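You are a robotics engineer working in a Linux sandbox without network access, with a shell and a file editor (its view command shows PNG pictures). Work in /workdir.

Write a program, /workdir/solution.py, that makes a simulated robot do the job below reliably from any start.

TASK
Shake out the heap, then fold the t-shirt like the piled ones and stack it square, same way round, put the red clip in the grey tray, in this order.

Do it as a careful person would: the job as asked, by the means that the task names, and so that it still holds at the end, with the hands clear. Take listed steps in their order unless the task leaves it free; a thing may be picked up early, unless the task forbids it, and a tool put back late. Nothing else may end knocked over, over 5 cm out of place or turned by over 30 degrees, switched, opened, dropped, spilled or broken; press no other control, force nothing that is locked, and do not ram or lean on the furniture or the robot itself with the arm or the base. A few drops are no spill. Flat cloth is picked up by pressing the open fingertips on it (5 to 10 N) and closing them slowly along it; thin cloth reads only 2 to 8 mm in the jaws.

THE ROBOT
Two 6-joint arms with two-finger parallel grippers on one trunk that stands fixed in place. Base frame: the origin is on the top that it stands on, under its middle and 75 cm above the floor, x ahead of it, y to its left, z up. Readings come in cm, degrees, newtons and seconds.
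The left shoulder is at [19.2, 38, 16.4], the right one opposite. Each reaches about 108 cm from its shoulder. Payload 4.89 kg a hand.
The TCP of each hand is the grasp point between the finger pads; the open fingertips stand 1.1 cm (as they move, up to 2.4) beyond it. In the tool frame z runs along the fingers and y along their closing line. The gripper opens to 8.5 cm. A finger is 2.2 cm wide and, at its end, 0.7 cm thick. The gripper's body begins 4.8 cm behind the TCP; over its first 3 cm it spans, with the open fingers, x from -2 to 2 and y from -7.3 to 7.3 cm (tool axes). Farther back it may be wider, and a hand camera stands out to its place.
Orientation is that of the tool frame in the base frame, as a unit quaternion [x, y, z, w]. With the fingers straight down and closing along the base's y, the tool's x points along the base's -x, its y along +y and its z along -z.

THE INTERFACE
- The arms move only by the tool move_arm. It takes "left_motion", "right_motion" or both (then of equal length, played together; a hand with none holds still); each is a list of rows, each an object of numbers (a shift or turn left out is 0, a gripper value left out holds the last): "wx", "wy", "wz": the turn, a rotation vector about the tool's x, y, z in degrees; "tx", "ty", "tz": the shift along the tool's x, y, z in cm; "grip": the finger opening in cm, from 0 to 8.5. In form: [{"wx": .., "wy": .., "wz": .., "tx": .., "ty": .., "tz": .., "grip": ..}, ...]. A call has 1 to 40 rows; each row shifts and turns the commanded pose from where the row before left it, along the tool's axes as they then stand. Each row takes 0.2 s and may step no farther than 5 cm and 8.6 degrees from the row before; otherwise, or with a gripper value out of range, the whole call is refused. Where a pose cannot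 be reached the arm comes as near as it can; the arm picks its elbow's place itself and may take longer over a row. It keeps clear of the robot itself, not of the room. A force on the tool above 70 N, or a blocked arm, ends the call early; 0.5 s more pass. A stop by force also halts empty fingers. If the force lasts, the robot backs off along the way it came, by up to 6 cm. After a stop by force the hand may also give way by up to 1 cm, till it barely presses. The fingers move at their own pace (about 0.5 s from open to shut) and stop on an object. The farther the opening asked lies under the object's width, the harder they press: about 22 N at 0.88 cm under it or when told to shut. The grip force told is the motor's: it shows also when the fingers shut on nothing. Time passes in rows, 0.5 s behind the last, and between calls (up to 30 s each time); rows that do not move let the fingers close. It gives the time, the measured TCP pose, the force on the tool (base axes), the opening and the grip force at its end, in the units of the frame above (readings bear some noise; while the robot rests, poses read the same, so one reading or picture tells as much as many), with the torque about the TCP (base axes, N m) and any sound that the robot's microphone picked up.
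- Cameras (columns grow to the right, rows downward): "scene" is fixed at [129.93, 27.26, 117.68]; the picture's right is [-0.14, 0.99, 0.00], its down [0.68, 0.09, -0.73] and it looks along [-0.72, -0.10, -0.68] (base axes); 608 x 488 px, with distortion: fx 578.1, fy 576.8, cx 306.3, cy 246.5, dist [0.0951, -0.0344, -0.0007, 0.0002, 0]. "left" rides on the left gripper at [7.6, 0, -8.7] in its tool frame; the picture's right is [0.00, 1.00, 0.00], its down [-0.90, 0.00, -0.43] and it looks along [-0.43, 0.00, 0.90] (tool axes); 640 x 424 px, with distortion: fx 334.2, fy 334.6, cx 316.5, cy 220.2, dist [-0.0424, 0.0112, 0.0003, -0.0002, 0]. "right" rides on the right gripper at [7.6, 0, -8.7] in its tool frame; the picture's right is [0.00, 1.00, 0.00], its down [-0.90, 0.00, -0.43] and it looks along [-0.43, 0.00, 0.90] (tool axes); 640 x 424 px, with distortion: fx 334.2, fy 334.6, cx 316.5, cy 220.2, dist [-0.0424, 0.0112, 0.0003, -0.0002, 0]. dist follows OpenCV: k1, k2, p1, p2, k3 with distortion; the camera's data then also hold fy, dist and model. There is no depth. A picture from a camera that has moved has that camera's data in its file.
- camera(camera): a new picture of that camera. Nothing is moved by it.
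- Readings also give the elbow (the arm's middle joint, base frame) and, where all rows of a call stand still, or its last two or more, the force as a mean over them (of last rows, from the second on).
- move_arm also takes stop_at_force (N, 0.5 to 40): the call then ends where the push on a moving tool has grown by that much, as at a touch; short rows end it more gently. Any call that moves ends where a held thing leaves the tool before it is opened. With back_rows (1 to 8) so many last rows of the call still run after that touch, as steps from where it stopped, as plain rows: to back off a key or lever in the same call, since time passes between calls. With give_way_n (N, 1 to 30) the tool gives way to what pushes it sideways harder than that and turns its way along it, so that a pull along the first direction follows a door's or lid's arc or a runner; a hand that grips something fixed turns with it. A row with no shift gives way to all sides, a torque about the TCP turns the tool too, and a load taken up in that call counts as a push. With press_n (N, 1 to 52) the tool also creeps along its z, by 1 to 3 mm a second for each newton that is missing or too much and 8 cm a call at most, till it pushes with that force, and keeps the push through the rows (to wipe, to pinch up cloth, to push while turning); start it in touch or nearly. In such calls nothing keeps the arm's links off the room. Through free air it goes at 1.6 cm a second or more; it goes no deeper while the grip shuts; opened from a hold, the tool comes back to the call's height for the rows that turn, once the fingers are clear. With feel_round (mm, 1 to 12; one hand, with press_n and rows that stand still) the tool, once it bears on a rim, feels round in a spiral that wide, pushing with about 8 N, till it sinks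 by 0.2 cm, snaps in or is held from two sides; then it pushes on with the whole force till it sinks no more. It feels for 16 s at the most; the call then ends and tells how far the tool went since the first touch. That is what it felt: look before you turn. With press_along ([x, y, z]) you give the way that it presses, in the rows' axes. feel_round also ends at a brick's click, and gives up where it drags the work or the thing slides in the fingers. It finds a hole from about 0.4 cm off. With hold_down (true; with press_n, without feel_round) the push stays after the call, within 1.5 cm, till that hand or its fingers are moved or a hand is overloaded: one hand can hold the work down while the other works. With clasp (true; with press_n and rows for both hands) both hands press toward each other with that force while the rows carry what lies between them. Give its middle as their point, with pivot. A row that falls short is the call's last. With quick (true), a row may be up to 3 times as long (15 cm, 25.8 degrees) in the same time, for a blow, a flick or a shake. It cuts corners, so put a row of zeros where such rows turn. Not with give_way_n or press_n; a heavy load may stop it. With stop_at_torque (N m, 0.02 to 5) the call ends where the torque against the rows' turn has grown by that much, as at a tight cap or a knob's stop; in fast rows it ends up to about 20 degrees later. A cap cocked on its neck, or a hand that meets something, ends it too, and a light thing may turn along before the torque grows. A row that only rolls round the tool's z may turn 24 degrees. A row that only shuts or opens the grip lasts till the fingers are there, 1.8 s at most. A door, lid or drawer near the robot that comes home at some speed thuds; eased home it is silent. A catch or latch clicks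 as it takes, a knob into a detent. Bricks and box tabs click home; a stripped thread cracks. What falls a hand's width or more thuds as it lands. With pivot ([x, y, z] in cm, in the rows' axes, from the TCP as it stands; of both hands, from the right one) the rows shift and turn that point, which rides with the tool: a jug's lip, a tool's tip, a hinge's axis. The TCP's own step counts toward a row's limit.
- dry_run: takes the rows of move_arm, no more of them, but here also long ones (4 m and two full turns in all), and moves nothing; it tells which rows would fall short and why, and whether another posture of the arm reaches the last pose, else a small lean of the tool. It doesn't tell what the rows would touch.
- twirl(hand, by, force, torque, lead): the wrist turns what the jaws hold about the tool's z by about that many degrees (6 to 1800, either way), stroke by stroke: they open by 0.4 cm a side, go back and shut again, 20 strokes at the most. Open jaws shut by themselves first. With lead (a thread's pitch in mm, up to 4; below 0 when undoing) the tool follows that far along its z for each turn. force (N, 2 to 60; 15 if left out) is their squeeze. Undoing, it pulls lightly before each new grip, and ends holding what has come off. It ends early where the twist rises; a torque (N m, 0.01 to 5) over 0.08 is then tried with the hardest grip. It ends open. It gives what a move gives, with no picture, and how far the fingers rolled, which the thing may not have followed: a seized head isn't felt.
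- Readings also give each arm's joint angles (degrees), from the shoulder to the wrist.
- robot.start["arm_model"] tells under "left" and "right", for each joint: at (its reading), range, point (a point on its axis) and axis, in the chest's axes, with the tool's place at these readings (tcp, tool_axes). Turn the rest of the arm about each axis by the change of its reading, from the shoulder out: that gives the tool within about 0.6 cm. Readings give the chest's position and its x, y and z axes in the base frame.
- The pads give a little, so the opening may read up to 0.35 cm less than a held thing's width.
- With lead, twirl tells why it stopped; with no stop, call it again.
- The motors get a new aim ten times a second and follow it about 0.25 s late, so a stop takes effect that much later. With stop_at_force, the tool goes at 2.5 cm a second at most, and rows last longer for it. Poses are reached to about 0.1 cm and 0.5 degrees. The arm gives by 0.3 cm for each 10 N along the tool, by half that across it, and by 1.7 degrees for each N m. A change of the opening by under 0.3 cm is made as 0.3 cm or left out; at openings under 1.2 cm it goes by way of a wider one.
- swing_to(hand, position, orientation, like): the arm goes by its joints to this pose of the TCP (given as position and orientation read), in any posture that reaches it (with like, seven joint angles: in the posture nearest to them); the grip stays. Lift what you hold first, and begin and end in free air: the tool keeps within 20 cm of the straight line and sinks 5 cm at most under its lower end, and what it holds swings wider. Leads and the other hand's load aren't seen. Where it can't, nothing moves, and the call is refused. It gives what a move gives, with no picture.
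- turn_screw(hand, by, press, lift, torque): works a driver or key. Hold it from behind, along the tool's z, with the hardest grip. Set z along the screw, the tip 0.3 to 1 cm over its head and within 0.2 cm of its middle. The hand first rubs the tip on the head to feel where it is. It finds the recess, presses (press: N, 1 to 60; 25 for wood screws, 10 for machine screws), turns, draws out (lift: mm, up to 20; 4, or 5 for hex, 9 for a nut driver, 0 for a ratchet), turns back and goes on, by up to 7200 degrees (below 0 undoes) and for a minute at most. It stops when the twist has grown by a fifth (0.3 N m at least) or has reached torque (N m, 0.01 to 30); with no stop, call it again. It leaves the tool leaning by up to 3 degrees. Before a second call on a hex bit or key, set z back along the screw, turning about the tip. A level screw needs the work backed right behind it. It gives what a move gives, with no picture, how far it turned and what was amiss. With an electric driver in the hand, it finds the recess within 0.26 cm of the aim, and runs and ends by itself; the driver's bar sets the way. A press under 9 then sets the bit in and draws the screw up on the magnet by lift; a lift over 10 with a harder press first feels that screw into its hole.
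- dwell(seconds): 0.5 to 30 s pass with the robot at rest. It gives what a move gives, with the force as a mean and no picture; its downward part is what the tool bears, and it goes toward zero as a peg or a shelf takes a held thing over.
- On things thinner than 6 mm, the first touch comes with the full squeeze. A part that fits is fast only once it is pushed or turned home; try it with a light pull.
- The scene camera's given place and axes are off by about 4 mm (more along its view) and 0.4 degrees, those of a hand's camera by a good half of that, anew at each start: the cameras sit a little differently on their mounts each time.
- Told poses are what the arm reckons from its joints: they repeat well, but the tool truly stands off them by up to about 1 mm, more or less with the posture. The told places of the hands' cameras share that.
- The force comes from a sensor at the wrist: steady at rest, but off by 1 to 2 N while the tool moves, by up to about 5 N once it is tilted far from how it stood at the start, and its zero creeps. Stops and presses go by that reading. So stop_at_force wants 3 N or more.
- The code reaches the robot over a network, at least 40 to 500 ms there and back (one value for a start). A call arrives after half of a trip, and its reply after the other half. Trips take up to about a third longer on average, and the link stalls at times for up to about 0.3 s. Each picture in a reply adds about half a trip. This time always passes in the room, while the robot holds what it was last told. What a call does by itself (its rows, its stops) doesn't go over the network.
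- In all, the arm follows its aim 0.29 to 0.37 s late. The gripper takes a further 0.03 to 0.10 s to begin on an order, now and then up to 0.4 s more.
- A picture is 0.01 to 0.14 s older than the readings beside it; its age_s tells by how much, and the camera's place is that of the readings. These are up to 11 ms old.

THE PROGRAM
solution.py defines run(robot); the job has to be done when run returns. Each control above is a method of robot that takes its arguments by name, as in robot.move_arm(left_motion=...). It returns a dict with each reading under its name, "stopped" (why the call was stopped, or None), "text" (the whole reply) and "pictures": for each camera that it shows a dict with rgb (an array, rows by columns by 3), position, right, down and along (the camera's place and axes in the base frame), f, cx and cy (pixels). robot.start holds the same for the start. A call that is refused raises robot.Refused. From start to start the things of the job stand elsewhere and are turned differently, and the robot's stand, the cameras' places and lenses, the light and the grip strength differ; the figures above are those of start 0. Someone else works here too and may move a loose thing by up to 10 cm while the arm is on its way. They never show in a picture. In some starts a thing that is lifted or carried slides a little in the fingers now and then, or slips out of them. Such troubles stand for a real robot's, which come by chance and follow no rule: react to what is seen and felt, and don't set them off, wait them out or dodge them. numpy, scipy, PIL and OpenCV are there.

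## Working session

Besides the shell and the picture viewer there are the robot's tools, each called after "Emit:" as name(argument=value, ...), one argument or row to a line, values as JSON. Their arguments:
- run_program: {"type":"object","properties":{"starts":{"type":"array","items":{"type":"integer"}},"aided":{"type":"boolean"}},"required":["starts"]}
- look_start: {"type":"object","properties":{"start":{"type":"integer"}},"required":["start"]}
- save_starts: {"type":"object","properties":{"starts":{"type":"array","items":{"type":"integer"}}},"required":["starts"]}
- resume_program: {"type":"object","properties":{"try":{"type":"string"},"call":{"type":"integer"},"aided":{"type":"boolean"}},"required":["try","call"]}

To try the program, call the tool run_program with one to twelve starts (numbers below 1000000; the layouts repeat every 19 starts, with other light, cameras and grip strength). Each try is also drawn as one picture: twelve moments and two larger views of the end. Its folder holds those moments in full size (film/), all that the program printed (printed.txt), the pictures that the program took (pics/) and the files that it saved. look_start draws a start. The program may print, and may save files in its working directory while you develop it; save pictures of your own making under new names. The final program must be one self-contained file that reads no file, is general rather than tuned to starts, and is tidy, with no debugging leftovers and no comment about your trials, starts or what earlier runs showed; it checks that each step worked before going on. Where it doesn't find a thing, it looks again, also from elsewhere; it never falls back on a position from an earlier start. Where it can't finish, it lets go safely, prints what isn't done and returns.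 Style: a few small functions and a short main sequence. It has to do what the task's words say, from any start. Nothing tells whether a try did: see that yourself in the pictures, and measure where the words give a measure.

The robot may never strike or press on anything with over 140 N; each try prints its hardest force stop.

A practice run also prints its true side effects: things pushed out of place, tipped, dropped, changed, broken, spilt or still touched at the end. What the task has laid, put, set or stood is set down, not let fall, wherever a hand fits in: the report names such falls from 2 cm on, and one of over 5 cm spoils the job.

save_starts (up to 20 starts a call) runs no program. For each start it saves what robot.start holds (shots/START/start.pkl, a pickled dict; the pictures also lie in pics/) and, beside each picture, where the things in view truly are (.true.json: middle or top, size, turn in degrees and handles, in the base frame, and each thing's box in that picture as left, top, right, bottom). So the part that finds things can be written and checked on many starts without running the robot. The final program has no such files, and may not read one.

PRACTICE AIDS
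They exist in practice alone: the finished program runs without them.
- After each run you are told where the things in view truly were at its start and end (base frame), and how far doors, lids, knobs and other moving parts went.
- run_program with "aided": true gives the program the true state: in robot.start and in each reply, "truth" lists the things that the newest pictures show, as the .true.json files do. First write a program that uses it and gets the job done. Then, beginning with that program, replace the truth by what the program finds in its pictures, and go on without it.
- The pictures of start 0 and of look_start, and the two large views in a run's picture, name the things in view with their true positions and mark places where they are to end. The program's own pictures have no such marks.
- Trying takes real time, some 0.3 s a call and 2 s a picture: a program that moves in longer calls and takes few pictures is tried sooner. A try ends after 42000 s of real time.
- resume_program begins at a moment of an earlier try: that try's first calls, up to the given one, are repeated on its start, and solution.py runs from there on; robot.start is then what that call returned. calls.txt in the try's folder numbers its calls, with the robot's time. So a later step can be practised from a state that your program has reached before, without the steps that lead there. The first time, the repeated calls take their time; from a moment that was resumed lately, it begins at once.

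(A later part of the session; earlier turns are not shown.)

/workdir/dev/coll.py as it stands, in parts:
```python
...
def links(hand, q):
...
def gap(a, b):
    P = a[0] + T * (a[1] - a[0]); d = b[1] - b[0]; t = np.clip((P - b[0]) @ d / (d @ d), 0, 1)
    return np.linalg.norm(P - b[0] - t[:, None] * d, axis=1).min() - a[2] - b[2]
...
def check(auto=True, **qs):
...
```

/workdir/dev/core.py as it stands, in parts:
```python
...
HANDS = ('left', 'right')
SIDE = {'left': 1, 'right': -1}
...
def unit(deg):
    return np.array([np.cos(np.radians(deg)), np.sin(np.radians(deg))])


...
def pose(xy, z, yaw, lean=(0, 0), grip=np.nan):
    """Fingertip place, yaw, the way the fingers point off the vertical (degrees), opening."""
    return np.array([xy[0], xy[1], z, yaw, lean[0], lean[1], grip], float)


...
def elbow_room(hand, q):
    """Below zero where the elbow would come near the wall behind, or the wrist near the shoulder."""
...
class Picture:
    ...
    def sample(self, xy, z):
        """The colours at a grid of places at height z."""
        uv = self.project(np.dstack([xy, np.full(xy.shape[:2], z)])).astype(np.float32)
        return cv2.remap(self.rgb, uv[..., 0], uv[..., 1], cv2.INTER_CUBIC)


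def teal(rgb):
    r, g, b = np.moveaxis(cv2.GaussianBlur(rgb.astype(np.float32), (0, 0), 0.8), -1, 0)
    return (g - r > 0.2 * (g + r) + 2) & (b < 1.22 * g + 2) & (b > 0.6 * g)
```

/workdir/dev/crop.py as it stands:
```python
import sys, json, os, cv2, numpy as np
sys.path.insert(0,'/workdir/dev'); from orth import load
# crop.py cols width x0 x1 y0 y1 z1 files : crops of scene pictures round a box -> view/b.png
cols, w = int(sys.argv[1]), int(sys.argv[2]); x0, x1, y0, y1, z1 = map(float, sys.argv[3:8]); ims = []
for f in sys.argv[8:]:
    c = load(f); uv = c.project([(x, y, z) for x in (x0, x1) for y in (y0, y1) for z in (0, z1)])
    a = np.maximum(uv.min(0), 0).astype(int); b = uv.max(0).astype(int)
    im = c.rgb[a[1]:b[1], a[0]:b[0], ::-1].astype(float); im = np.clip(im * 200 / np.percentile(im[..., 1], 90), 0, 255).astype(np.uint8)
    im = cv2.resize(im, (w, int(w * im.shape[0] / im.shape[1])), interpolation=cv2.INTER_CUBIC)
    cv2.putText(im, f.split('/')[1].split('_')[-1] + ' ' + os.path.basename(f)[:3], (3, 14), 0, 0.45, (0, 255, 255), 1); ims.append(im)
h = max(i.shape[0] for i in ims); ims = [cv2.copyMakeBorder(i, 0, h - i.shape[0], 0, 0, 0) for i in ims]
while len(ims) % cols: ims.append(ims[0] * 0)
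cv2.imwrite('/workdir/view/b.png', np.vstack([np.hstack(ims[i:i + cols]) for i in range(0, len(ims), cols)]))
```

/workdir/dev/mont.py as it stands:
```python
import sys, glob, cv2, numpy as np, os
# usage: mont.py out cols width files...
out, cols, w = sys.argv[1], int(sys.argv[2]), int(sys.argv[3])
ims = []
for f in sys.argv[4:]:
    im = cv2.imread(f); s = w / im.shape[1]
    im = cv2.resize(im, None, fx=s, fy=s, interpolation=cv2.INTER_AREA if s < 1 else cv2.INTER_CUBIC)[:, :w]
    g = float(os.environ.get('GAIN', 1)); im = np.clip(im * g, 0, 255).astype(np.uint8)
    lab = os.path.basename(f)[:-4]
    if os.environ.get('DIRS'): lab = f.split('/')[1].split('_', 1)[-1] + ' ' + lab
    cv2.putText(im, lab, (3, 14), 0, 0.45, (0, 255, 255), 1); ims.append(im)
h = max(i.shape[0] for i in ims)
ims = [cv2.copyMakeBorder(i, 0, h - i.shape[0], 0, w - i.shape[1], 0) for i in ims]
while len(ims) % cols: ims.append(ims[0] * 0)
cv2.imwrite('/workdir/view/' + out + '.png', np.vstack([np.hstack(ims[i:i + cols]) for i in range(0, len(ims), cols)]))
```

```bash
cd /workdir; cat > dev/truth030.py <<'EOF'
PILE={22:(26.1,-19.7,97),23:(26.3,-20.9,103),25:(30.5,-30.1,84),27:(28.5,-18.5,72),28:(29.6,-27.1,104),29:(27.6,-30.4,95),30:(29.8,-20.1,92),31:(30.7,-27.5,108),33:(27.7,-15.3,64),34:(30,-30.4,92),36:(29,-17.1,62),37:(30.7,-30.1,106)}
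CLIP={22:(42.4,58.2,-142),23:(36.5,50.5,0),25:(33.3,49,-85),27:(40.3,61.9,-10),28:(31.2,51.6,-27),29:(33.1,50.9,79),30:(42.3,54.4,-78),31:(31.6,48.8,83),33:(39.2,52.7,142),34:(38.9,48.6,111),36:(40.5,61.8,-3),37:(39.2,43.2,-31)}
TRAY={22:(27,52.1,29),23:(24.8,44.6,-17),25:(25.3,45,90),27:(30.1,49.2,164),28:(26.9,41.9,-1),29:(32.9,39.8,-22),30:(26.1,47.3,100),31:(21.4,43.1,96),33:(25.5,53.9,90),34:(24.5,44.7,85),36:(30.4,51.3,136),37:(23.1,43.6,90)}
EOF
ls runs/030_start22/pics; DIRS=1 python3 dev/mont.py a 4 420 $(for s in 22 23 25 27 28 29 30 31 33 34 36 37; do ls runs/030_start$s/pics/*left.png | tail -1; done);  DIRS=1 python3 dev/mont.py b 3 420 $(for s in 22 23 29 31 33 36; do ls runs/030_start$s/pics/*right.png | tail -1; done)
```

```text
000_left.json
000_left.png
000_right.json
000_right.png
000_scene.json
000_scene.png
002_left.json
002_left.png
003_right.json
003_right.png
004_scene.json
004_scene.png
```

View /workdir/view/a.png

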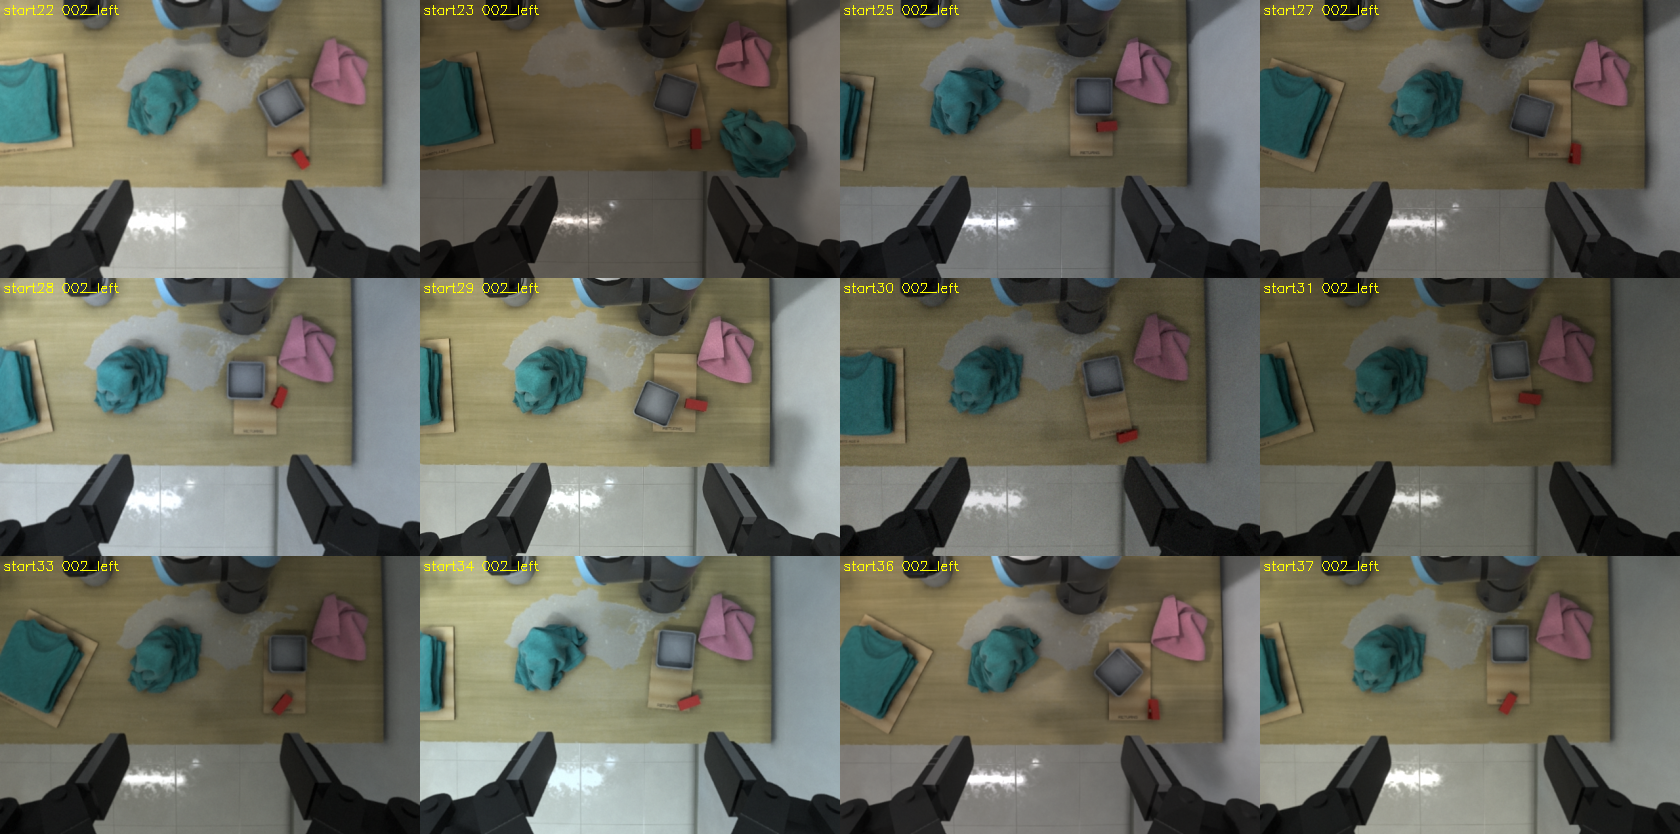

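View /workdir/view/b.png

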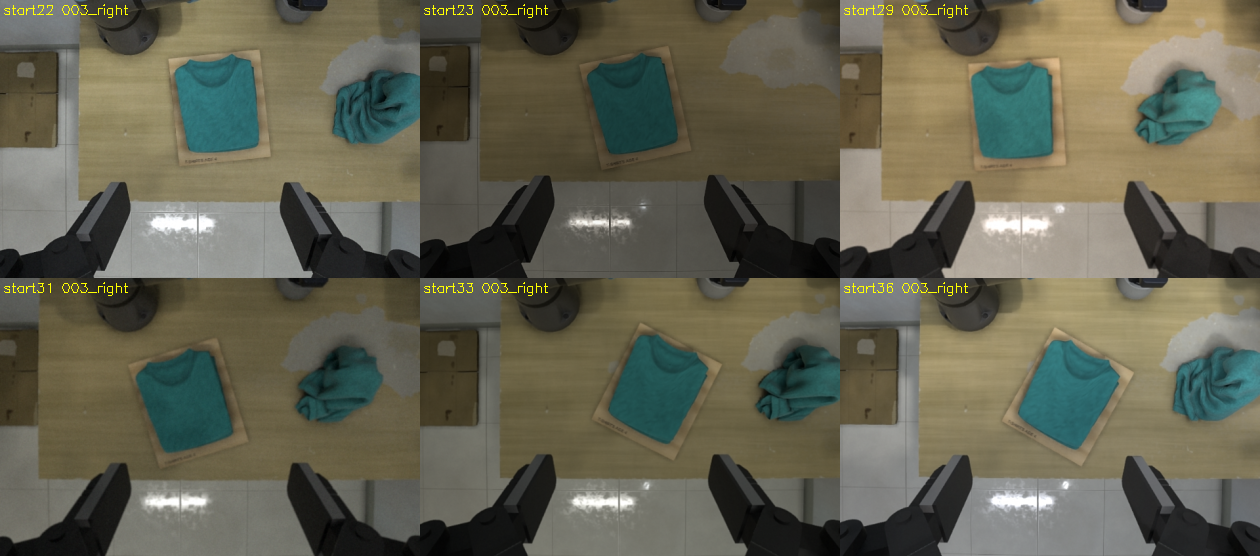

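```bash
cd /workdir; for r in 008_start5 009_start5; do echo "== $r"; sed -n '/^def run/,$p' runs/$r/solution.py | cut -c1-260; done; for s in 0 1 4 5 7 12; do echo $s $(grep "lowest" runs/007_start$s/log.txt | tr '\n' ' '); done
cat > dev/find.py <<'EOF'


def grid(xs, ys, cell):
    return np.dstack(np.meshgrid(np.arange(*xs, cell), np.arange(*ys, cell), indexing='ij'))


def blobs(mask, least):
    """The connected parts of a mask that have that many cells, largest first."""
    count, labels, stats, _ = cv2.connectedComponentsWithStats(cv2.morphologyEx(mask.astype(np.uint8), cv2.MORPH_OPEN, np.ones((3, 3))))
    return [labels == i for i in sorted(range(1, count), key=lambda i: -stats[i, 4]) if stats[i, 4] >= least]


class Box(NamedTuple):
    middle: np.ndarray
    angle: float
    length: float
    width: float
    top: float = 0.0

    def place(self, s, t):
        return self.middle + s * unit(self.angle) + t * unit(self.angle + 90)

    def distance(self, points):
        d = np.asarray(points) - self.middle
        return np.hypot(np.maximum(abs(d @ unit(self.angle)) - self.length / 2, 0), np.maximum(abs(d @ unit(self.angle + 90)) - self.width / 2, 0))


def box_round(points):
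    middle, (a, b), angle = cv2.minAreaRect(np.float32(points))
    return Box(np.array(middle), (angle + 90 * (b > a) + 90) % 180 - 90, max(a, b), min(a, b))


def garments(picture):
    """Each teal thing that the picture shows in full: its places on the table, and whether it is a folded one."""
    xy = grid((-5, 62), (-70, 95), 0.3)
    rgb = picture.sample(xy, 3.0)
    unseen = cv2.dilate((rgb.max(2) == 0).astype(np.uint8), np.ones((7, 7))) > 0
    for blob in blobs(teal(rgb), 80 / 0.3 ** 2):
        if not (blob & unseen).any():
            box = box_round(xy[blob])
            shade = cv2.GaussianBlur(rgb[..., 1].astype(np.float32), (0, 0), 1.5)[cv2.erode(blob.astype(np.uint8), np.ones((13, 13))) > 0]
            filled = blob.sum() * 0.3 ** 2 / (box.length * box.width)
            yield xy[blob], bool(filled > 0.84 and shade.size and shade.std() < 0.1 * shade.mean())


def pile_in(picture, near, top):
    """The top shirt of the pile, with its angle from the collar to the folded edge."""
    xy = grid((near[0] - 20, near[0] + 20), (near[1] - 20, near[1] + 20), 0.15)
    found = blobs(teal(picture.sample(xy, top - 0.6)), 200 / 0.15 ** 2)
    if not found:
        return None
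    points = xy[found[0]]
    box = box_round(points)
    for _ in range(2):
        s, t = (points - box.middle) @ unit(box.angle), (points - box.middle) @ unit(box.angle + 90)
        cuts = np.linspace(-0.3, 0.3, 9) * box.length
        lo, hi = np.array([(t[abs(s - c) < 0.4].min(), t[abs(s - c) < 0.4].max()) for c in cuts]).T
        slope, shift = np.polyfit(cuts, (lo + hi) / 2, 1)
        box = Box(box.place((s.max() + s.min()) / 2, shift), box.angle + np.degrees(np.arctan(slope)), np.ptp(s), np.median(hi - lo), top)

    def unevenness(sign):
        st = grid((box.length / 2 - 7, box.length / 2 - 1.5), (-5, 5), 0.2)
        shade = cv2.GaussianBlur(picture.sample(box.place(sign * st[..., :1], st[..., 1:]), top)[..., 1].astype(np.float32), (0, 0), 2)
        return shade.std() / shade.mean()
    say('pile ends', round(unevenness(-1), 3), round(unevenness(1), 3))
    return box if unevenness(-1) > unevenness(1) else box._replace(angle=box.angle + 180)


def table_edge(picture):
    """How far ahead the table ends."""
    xy = grid((34, 66), (picture.eye[1] - 16, picture.eye[1] + 16), 0.2)
    rgb = picture.sample(xy, 0).astype(float) + 1
    blue = np.median(rgb[..., 2] / rgb[..., :2].mean(2), 1)
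    step = np.convolve(blue, np.r_[np.ones(6), -np.ones(6)], 'valid')
    return float(xy[abs(step).argmax() + 6, 0, 0])


def clip_in(picture):
    xy = grid((picture.eye[0] - 35, picture.eye[0] + 20), (picture.eye[1] - 45, picture.eye[1] + 45), 0.1)
    r, g, b = np.moveaxis(cv2.GaussianBlur(picture.sample(xy, 2.0).astype(np.float32), (0, 0), 1), -1, 0)
    boxes = [box_round(xy[blob]) for blob in blobs((r > 1.9 * g + 4) & (r > 1.9 * b + 4), 500)]
    return next((box for box in boxes if 3 < box.length < 9 and 1.2 < box.width < 5), None)


def tray_in(picture):
    """The grey square with a sharp rim on all four sides."""
    cell, half = 0.25, 4.7
    xy = grid((picture.eye[0] - 32, picture.eye[0] + 14), (picture.eye[1] - 40, picture.eye[1] + 40), cell)
    rgb = cv2.GaussianBlur(picture.sample(xy, 3.2).astype(np.float32), (0, 0), 0.8) + 4
    blue = rgb[..., 2] / rgb[..., 0]
    grey = ((blue > 1.3 * np.median(blue[rgb.max(2) > 8])) & (abs(np.log(rgb[..., 1] / rgb[..., 0])) < 0.2)).astype(np.float32)
    shade = np.log(rgb[..., 0])
    gx, gy = np.gradient(shade)
    k = grid((-8, 8.01), (-8, 8.01), cell)
    best = (0, None)
    for angle in range(0, 90, 3):
        def mean(image, where):
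            return cv2.filter2D(image.astype(np.float32), -1, (where / where.sum()).astype(np.float32))
        sides = []
        for a in range(angle, angle + 360, 90):
            out, along = k @ unit(a), k @ unit(a + 90)
            rim = np.minimum(abs(gx * unit(a)[0] + gy * unit(a)[1]), 0.2)
            sides.append(mean(rim, (abs(out - half) < 0.5) & (abs(along) < half - 1)))
        inside = np.maximum(abs(k @ unit(angle)), abs(k @ unit(angle + 90)))
        score = np.min(sides, 0) * np.clip(mean(grey, inside < half) - 0.5 * mean(grey, abs(inside - half - 1.6) < 0.6), 0, 1)
        i = np.unravel_index(score.argmax(), score.shape)
        best = max(best, (score[i], Box(xy[i], angle, 2 * half + 0.6, 2 * half + 0.6)), key=lambda e: e[0])
    say('tray score', round(float(best[0]), 3))
    return best[1] if best[0] > 0.03 else None
EOF
cat > dev/off.py <<'EOF'
import json, glob, sys, time
notes=[]
def say(*a): notes.append(' '.join(map(str,a)))
def use(*parts):
    for p in ('core.py',)+parts: exec(open('/workdir/dev/'+p).read(), globals())
def load(f):
    p=json.load(open(f[:-4]+'.json')); p['rgb']=cv2.imread(f)[...,::-1].copy(); return Picture(p)
def pics(run, cam): return sorted(glob.glob(f'/workdir/runs/{run}/pics/*{cam}.png'))
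EOF
python3 - <<'EOF'
exec(open('/workdir/dev/off.py').read()); use('find.py','truth030.py')
for s in PILE:
    L=load(pics(f'030_start{s}','left')[-1]); R=load(pics(f'030_start{s}','right')[-1]); notes.clear()
    g=[(p.mean(0).round().tolist(),f) for P in (L,R) for p,f in garments(P)]
    b=pile_in(R,PILE[s],4.8); c=clip_in(L); t0=time.time(); t=tray_in(L); dt=time.time()-t0
    print(s,g,'edge',round(table_edge(L),1),round(table_edge(R),1),'| pile',(b.middle-PILE[s][:2]).round(1),round(b.angle+90-PILE[s][2],1),round(b.length,1),round(b.width,1),
      '| clip',c and ((c.middle-CLIP[s][:2]).round(1).tolist(),round((c.angle-CLIP[s][2]+90)%180-90)),'| tray',t and ((t.middle-TRAY[s][:2]).round(1).tolist(),round((t.angle-TRAY[s][2]+45)%90-45)),*notes,round(dt,1))
EOF
```

```text
== 008_start5
def run(robot):
    b = Bot(robot)
    s = (b.pos('left')[1] - b.pos('right')[1]) / 2 + 0.5; yc = 9
    def pair(x, z, s, R): return {h: ((x, yc + SIDE[h] * s, z), R(h)) for h in HANDS}
    def seq(*ps): return {h: [p[h] for p in ps] for h in HANDS}
    R = lambda h: inward(h, 25)
    b.go(**seq(pair(22, 36, s, R), pair(24, 30, s, R), pair(51, 4, s, R)), step=3.5)
    b.go(**{h: (b.pos(h) + (0, 0, 0.05), None, 4) for h in HANDS})
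    b.go(left=[(b.pos('left') + (0, 3, 8),), ((45, 40, 25), down(-90))], right=[(b.pos('right') + (0, -3, 8),), above(33, 9, 52, 90)])
    c = b.look('right'); T = truth(b.last)[0]
    H = sorted([np.array(p[:2]) for p in T['own_corners'][:2]], key=lambda p: -p[1])
    Rl = lean(down(-90), (-1, 0), 15)
    b.go(right=((30, -8, 20), down(90)), left=((35, 25, 18), Rl))
    pinch(b, w=3.5, dz=0.15, left=(H[0] + (1.5, -1.5), Rl), right=(H[1] + (1.5, 1.5), down(90)))
    s = (b.pos('left')[1] - b.pos('right')[1]) / 2 + 0.3
    V = lambda h: down(-SIDE[h] * 90)
    b.go(**seq(pair(36, 25, s, V), pair(40, 50, s, V)))
    b.look('scene')
    W = lambda h: lean(V(h), (-1, 0), 25)
    b.go(**seq(pair(56, 44, s, V), pair(15, 4, s, W)), step=3.5)
    b.go(**{h: (b.pos(h) + (0, 0, 0.05), None, 4) for h in HANDS})
    b.go(left=[(b.pos('left') + (2, 0, 6),), ((40, 28, 15), down(-90)), ((48, 40, 25), down(-90))], right=[(b.pos('right') + (2, 0, 6),), ((35, -8, 20), down(90)), above(33, 9, 52, 90)])
    b.look('right'); b.look('scene')
== 009_start5
def run(robot):
    b = Bot(robot)
    s = (b.pos('left')[1] - b.pos('right')[1]) / 2 + 0.5; yc = 9
    def pair(x, z, s, R): return {h: ((x, yc + SIDE[h] * s, z), R(h)) for h in HANDS}
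    def seq(*ps): return {h: [p[h] for p in ps] for h in HANDS}
    R = lambda h: inward(h, 15)
    b.go(**seq(pair(25, 36, s, R), pair(25, 31, s, R), pair(51, 4, s, R)), step=3.5)
    b.go(**{h: (b.pos(h) + (0, 0, 0.05), None, 4) for h in HANDS})
    b.go(left=[(b.pos('left') + (0, 3, 8),), ((45, 40, 25), down(-90))], right=[(b.pos('right') + (0, -3, 8),), (*above(33, 9, 52, 0), 8.5)])
    c = b.look('right'); T = truth(b.last)[0]
    H = sorted([np.array(p[:2]) for p in T['own_corners'][:2]], key=lambda p: -p[1])
    Rl = lean(down(-90), (0, 1), 10)
    b.go(right=((30, -8, 20), down(90)), left=((35, 25, 18), Rl))
    pinch(b, w=3.5, dz=0.15, left=(H[0] + (1.2, -1.5), Rl), right=(H[1] + (1.2, 1.5), down(90)))
    s = (b.pos('left')[1] - b.pos('right')[1]) / 2 + 0.3
    V = lambda h: down(-SIDE[h] * 90)
    b.go(**seq(pair(36, 25, s, V), pair(40, 50, s, V)))
    b.look('scene')
    b.go(**seq(pair(54, 46, s, V), pair(13, 4, s, V)), step=3.5)
    b.go(**{h: (b.pos(h) + (0, 0, 0.05), None, 4) for h in HANDS})
    b.go(left=[(b.pos('left') + (2, 0, 6),), ((40, 28, 15), down(-90)), ((48, 40, 25), down(-90))], right=[(b.pos('right') + (2, 0, 6),), ((35, -8, 20), down(90)), (*above(38, 9, 52, 0), 8.5)])
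    b.look('right'); b.look('scene')
0 lowest [35.6 2.9 35. ] gap 0.25 L 30.1 lowest [41.7 6.5 27.8] gap 0.01 L 44.2
1 lowest [47.7 0.7 38.9] gap 0.01 L 26.7 lowest [45. 9.8 26. ] gap 0.12 L 46.1
4 lowest [34.5 10.9 33.8] gap 0.11 L 30.2 lowest [ 34.3 -11.9 -0.2] gap 0.03 L 75.0
5 lowest [36. 3.7 34.8] gap 0.05 L 30.1 lowest [35.6 5.5 28.1] gap 0.05 L 44.5
7 lowest [27.2 13.4 12.2] gap 10.84 L 11.0 lowest [31. 26.1 11.8] gap 1.57 L 14.4
12 lowest [35.2 5.2 35. ] gap 0.01 L 29.9 lowest [36.1 7.8 28.1] gap 0.1 L 44.2
22 [([26.0, 20.0], False), ([27.0, -20.0], True)] edge 50.2 36.8 | pile [ 0.5 -0.1] 0.6 22.1 17.5 | clip ([-0.5, -0.5], -2) | tray ([-0.2, -0.1], -2) pile ends 0.071 0.026 tray score 0.051 0.7
23 [([38.0, 67.0], False), ([27.0, -21.0], True)] edge 45.4 36.0 | pile [0.4 0.1] 0.8 22.0 17.4 | clip ([-0.2, 0.1], 0) | tray ([-0.3, 0.4], -1) pile ends 0.072 0.017 tray score 0.079 0.7
25 [([26.0, 10.0], False), ([31.0, -30.0], True), ([27.0, 9.0], False)] edge 50.4 39.8 | pile [0.3 0.1] -0.2 21.9 18.1 | clip ([-0.3, -0.7], 0) | tray ([0.2, -0.6], -3) pile ends 0.07 0.035 tray score 0.058 0.7
27 [([27.0, 21.0], False), ([29.0, -19.0], True)] edge 50.8 37.2 | pile [ 0.1 -0.2] 0.4 21.9 17.7 | clip ([0.3, 0.0], -1) | tray ([0.5, 0.0], 7) pile ends 0.067 0.024 tray score 0.059 0.7
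28 [([26.0, 11.0], False), ([30.0, -27.0], True), ([27.0, 10.0], False)] edge 50.2 39.6 | pile [0.3 0.3] -0.3 21.9 17.7 | clip ([-0.2, 0.3], 3) | tray ([24.3, -33.9], -35) pile ends 0.074 0.033 tray score 0.053 0.7
29 [([27.0, 11.0], False), ([28.0, -30.0], True), ([28.0, 9.0], False)] edge 50.6 38.8 | pile [0.8 0.3] -0.6 21.7 17.6 | clip ([0.1, -0.2], 0) | tray ([0.3, -0.4], 1) pile ends 0.071 0.04 tray score 0.076 0.7
30 [([27.0, 16.0], False), ([30.0, -20.0], True), ([27.0, 15.0], False)] edge 50.4 41.0 | pile [0.3 0.2] 0.3 21.6 17.3 | clip ([-0.2, -0.4], 0) | tray ([-0.3, -0.6], -1) pile ends 0.069 0.031 tray score 0.057 0.7
31 [([26.0, 11.0], False), ([31.0, -28.0], True), ([27.0, 10.0], False)] edge 50.6 40.2 | pile [0.3 0. ] 0.3 22.0 17.9 | clip ([0.0, 0.1], -1) | tray ([-0.4, 0.1], -9) pile ends 0.066 0.048 tray score 0.068 0.7
33 [([27.0, 21.0], False), ([28.0, -15.0], True)] edge 50.4 35.4 | pile [ 0.3 -0. ] 0.6 22.1 17.5 | clip ([-0.1, -0.2], -1) | tray ([-0.6, 0.0], -3) pile ends 0.068 0.023 tray score 0.058 0.7
34 [([26.0, 10.0], False), ([31.0, -30.0], True), ([27.0, 9.0], False)] edge 50.4 41.6 | pile [0.7 0.3] -0.2 21.6 17.7 | clip ([-0.3, 0.2], -1) | tray ([-0.3, 0.0], -4) pile ends 0.071 0.031 tray score 0.072 0.7
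36 [([27.0, 20.0], False), ([29.0, -17.0], True)] edge 50.8 36.8 | pile [ 0.3 -0.3] -0.3 21.9 17.6 | clip ([0.1, -0.5], 3) | tray ([0.1, -0.3], 2) pile ends 0.065 0.036 tray score 0.064 0.7
37 [([26.0, 11.0], False), ([31.0, -31.0], True), ([27.0, 9.0], False)] edge 50.4 40.4 | pile [ 0.2 -0.3] -0.1 22.2 18.2 | clip ([-0.2, -0.1], 0) | tray ([-0.1, 0.0], -6) pile ends 0.067 0.032 tray score 0.059 0.7
```

```bash
cd /workdir; cut -c1-150 runs/007_start7/log.txt | grep -v own_c | head -12; GAIN=1.3 DIRS=1 python3 dev/mont.py a 5 330 $(ls runs/007_start7/pics/*right.png | sed -n 2,4p) $(ls runs/007_start4/pics/*left.png | sed -n 2,3p) $(ls runs/007_start5/pics/*right.png | sed -n 2,4p) $(ls runs/007_start5/pics/*left.png | sed -n 2,3p) ; python3 dev/crop.py 4 380 30 50 -25 40 60 $(for s in 0 1 5 12; do ls runs/007_start$s/pics/*scene.png | tail -1; done)
```

```text
[1] move t=5.7 real=8.8 L [26.  19.9  8. ] F[ 0.4 -0.4  0.6] w4.05 R [ 44. -30.  35.] F[0.2 0.4 0. ] w8.52 
[2] move t=7.5 real=23.4 L [26.2 19.9  7.9] F[-0.2 -0.7  0.9] w0.44 R [ 44. -30.  35.] F[ 0.1  0.3 -0.1] w8.52 
[3] move t=10.3 real=30.3 L [28.6 19.9 21. ] F[-0.3  0.   0. ] w0.44 R [ 44.1 -30.   35. ] F[0.4 0.2 0.3] w8.52 stopped in row 6 (left hand): the arm 
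[4] move t=13.3 real=26.7 L [28.6 19.9 21. ] F[-0.3  0.3  0.1] w0.44 R [51.9 -9.3 37.9] F[-2.1  2.3 -0.6] w8.52 
[5] cam right t=13.3 real=3.8 L [28.6 19.9 21. ] F[-0.3  0.3  0.1] w0.44 R [51.9 -9.3 37.9] F[-2.1  2.3 -0.6] w8.52 
[6] move t=16.0 real=20.3 L [28.6 19.9 21. ] F[-0.1  0.1  0. ] w0.44 R [28.5 -0.2 38.2] F[-1.5  2.1  0.3] w6.53 
[7] cam right t=16.0 real=5.1 L [28.6 19.9 21. ] F[-0.1  0.1  0. ] w0.44 R [28.5 -0.2 38.2] F[-1.5  2.1  0.3] w6.53 
lowest [27.2 13.4 12.2] gap 10.84 L 11.0
[8] move t=20.1 real=32.7 L [28.6 19.9 21. ] F[-0.3  0.1 -0.1] w0.44 R [27.3 13.4 13.6] F[-1.5  1.9 -0.1] w6.53 
[9] cam right t=20.1 real=3.5 L [28.6 19.9 21. ] F[-0.3  0.1 -0.1] w0.44 R [27.3 13.4 13.6] F[-1.5  1.9 -0.1] w6.53 
[10] move t=23.5 real=33.3 L [28.6 19.9 21. ] F[-0.5  0.   0. ] w0.44 R [27.2 13.4 13.5] F[-1.4  1.9  0.2] w0.24 
[11] move t=24.7 real=12.8 L [28.6 19.9 21. ] F[-0.5  0.2  0.2] w0.44 R [27.2 13.4 13.5] F[-1.6  1.9  0. ] w0.24 
```

View /workdir/view/a.png

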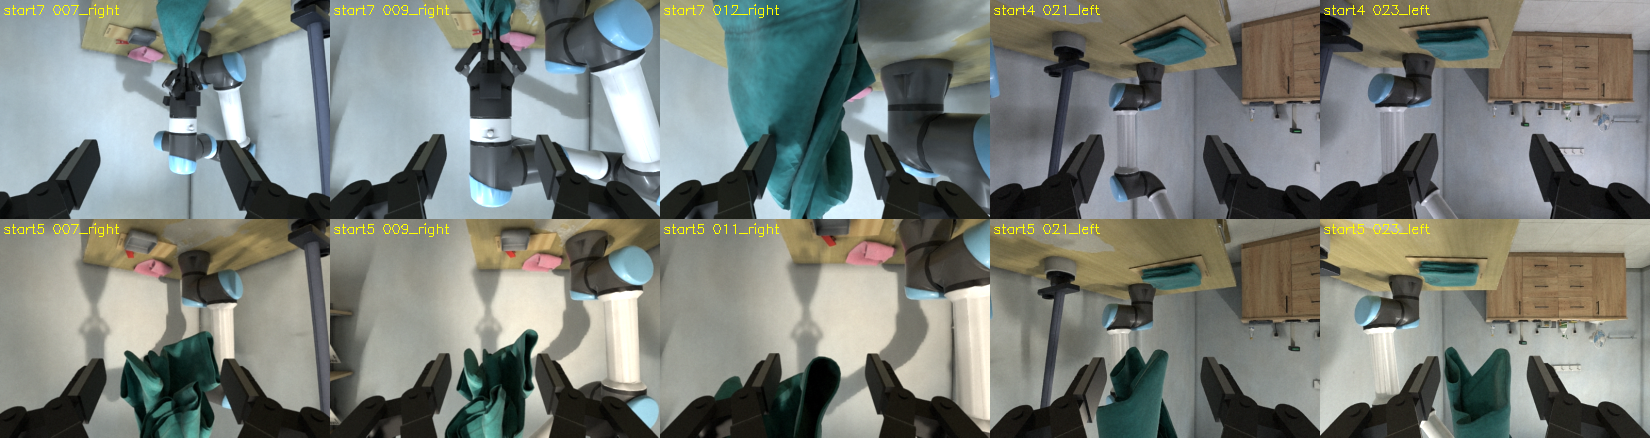

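View /workdir/view/b.png

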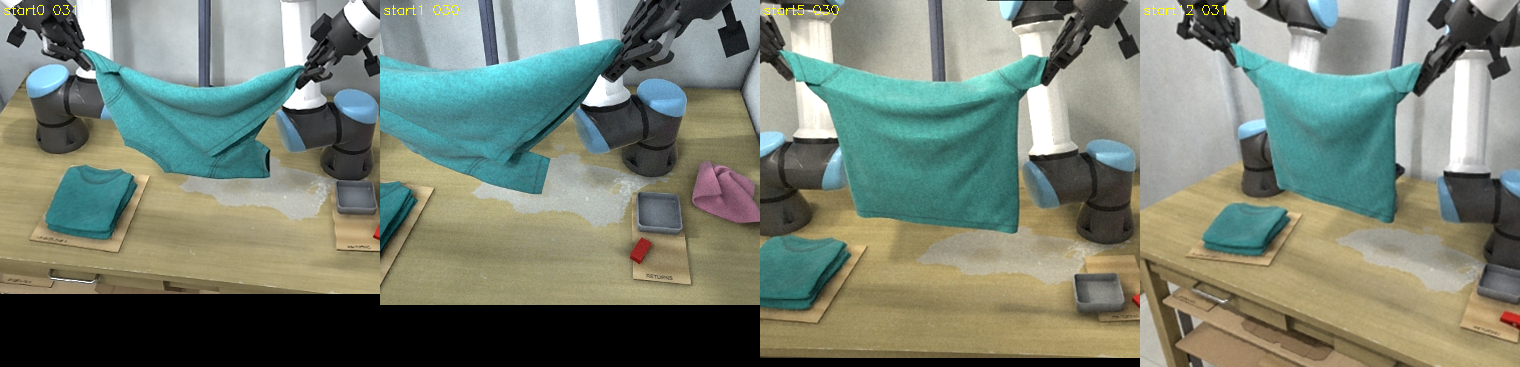

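```bash
cd /workdir; python3 - <<'EOF'
import sys; sys.path.insert(0,'/workdir/dev')
from coll import *
from truth030 import PILE
for k in (29,37,34,25,22,23,33):
    c=np.array(PILE[k][:2]); ang=PILE[k][2]-90; u=unit(ang); v=unit(ang+90)
    for s,z in ((-13,21),(-11,22.5)):
        out=[]
        for lean,side in ((50,0),(60,0),(45,20),(50,20),(45,30)):
            qs={h:pose(c+s*u+SIDE[h]*6.2*v,z,ang-90*SIDE[h],-lean*u-SIDE[h]*4*v-side*v) for h in HANDS}
            g=check(False,**qs); L=links('right',qs['right'])[0]
            cloth=min(gap((np.r_[c+s*u+t*v,2],np.r_[c+s*u+t*v,z],0.8),L[n]) for t in np.linspace(-9,9,7) for n in ('base','shoulder','upper'))
            out.append(f'{lean},{side}: {g[0]} {g[1].split()[0][:12]} r{min(elbow_room(h,qs[h]) for h in HANDS):.0f} c{cloth:.1f}'.ljust(34))
        print(k,s,*out)
EOF
```

```text
29 -13 50,0: 0.5 l.fing-r.sho r3 c-2.9    60,0: 0.7 l.fing-r.sho r9 c-2.4    45,20: 3.1 l.fing-r.sho r3 c1.0    50,20: 3.1 l.fing-r.sho r5 c1.0    45,30: 3.8 r.fing-base r3 c2.3    
29 -11 50,0: 3.0 l.fing-r.sho r5 c-0.5    60,0: 3.2 l.fing-r.upp r11 c-0.1   45,20: 5.6 l.w3-r.w3 r5 c3.1       50,20: 5.5 l.w3-r.w3 r7 c3.1       45,30: 4.9 l.w3-r.w3 r5 c4.2      
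37 -13 50,0: 2.6 l.fing-r.sho r9 c0.6     60,0: 3.1 l.fing-r.sho r14 c1.0    45,20: 5.2 l.fing-r.sho r6 c3.4    50,20: 5.3 l.fing-r.sho r9 c3.5    45,30: 4.9 l.w3-r.w3 r5 c5.1      
37 -11 50,0: 5.4 l.fing-r.sho r10 c2.9    60,0: 5.7 l.fing-r.upp r16 c3.3    45,20: 5.6 l.w3-r.w3 r8 c5.6       50,20: 5.5 l.w3-r.w3 r10 c5.7      45,30: 4.9 l.w3-r.w3 r7 c7.2      
34 -13 50,0: 2.7 l.fing-r.sho r6 c-0.2    60,0: 2.9 l.fing-r.sho r11 c0.2    45,20: 5.4 l.fing-r.sho r5 c3.4    50,20: 5.5 l.fing-r.sho r8 c3.4    45,30: 4.9 l.w3-r.w3 r6 c4.2      
34 -11 50,0: 5.2 l.fing-r.sho r8 c2.0     60,0: 5.5 l.fing-r.sho r13 c2.4    45,20: 5.6 l.w3-r.w3 r7 c5.5       50,20: 5.5 l.w3-r.w3 r10 c5.4      45,30: 4.9 l.w3-r.w3 r8 c6.2      
25 -13 50,0: 3.0 r.fing-shoul r5 c0.0     60,0: 3.2 r.fing-shoul r11 c0.3    45,20: 5.2 r.fing-shoul r6 c3.4    50,20: 5.1 r.fing-shoul r8 c3.4    45,30: 4.9 l.w3-r.w3 r7 c3.9      
25 -11 50,0: 5.6 r.fing-shoul r7 c2.2     60,0: 5.7 r.fing-shoul r12 c2.5    45,20: 5.6 l.w3-r.w3 r7 c5.4       50,20: 5.5 l.w3-r.w3 r10 c5.3      45,30: 4.9 l.w3-r.w3 r9 c5.9      
22 -13 50,0: 3.8 r.fing-shoul r5 c2.0     60,0: 4.0 r.fing-shoul r11 c2.1    45,20: 5.6 l.w3-r.w3 r4 c4.8       50,20: 5.5 l.w3-r.w3 r6 c4.7       45,30: 4.9 l.w3-r.w3 r6 c5.7      
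22 -11 50,0: 5.9 l.w3-r.w3 r7 c4.0        60,0: 5.8 l.w3-r.w3 r12 c4.1       45,20: 5.6 l.w3-r.w3 r5 c6.7       50,20: 5.5 l.w3-r.w3 r8 c6.5       45,30: 4.9 l.w3-r.w3 r7 c7.5      
23 -13 50,0: 4.5 r.fing-shoul r6 c2.3     60,0: 4.7 r.fing-shoul r12 c2.5    45,20: 5.6 l.w3-r.w3 r4 c5.2       50,20: 5.5 l.w3-r.w3 r6 c5.1       45,30: 4.9 l.w3-r.w3 r5 c5.8      
23 -11 50,0: 5.9 l.w3-r.w3 r8 c4.4        60,0: 5.8 l.w3-r.w3 r13 c4.6       45,20: 5.6 l.w3-r.w3 r5 c7.1       50,20: 5.5 l.w3-r.w3 r8 c7.1       45,30: 4.9 l.w3-r.w3 r6 c7.7      
33 -13 50,0: 5.9 l.w3-r.w3 r1 c6.0        60,0: 5.8 l.w3-r.w3 r6 c5.6        45,20: 5.6 l.w3-r.w3 r5 c8.8       50,20: 5.5 l.w3-r.w3 r7 c8.4       45,30: 4.9 l.w3-r.w3 r9 c9.8      
33 -11 50,0: 5.9 l.w3-r.w3 r2 c6.1        60,0: 5.8 l.w3-r.w3 r8 c5.7        45,20: 5.6 l.w3-r.w3 r6 c9.0       50,20: 5.5 l.w3-r.w3 r8 c8.6       45,30: 4.9 l.w3-r.w3 r10 c10.1    
```

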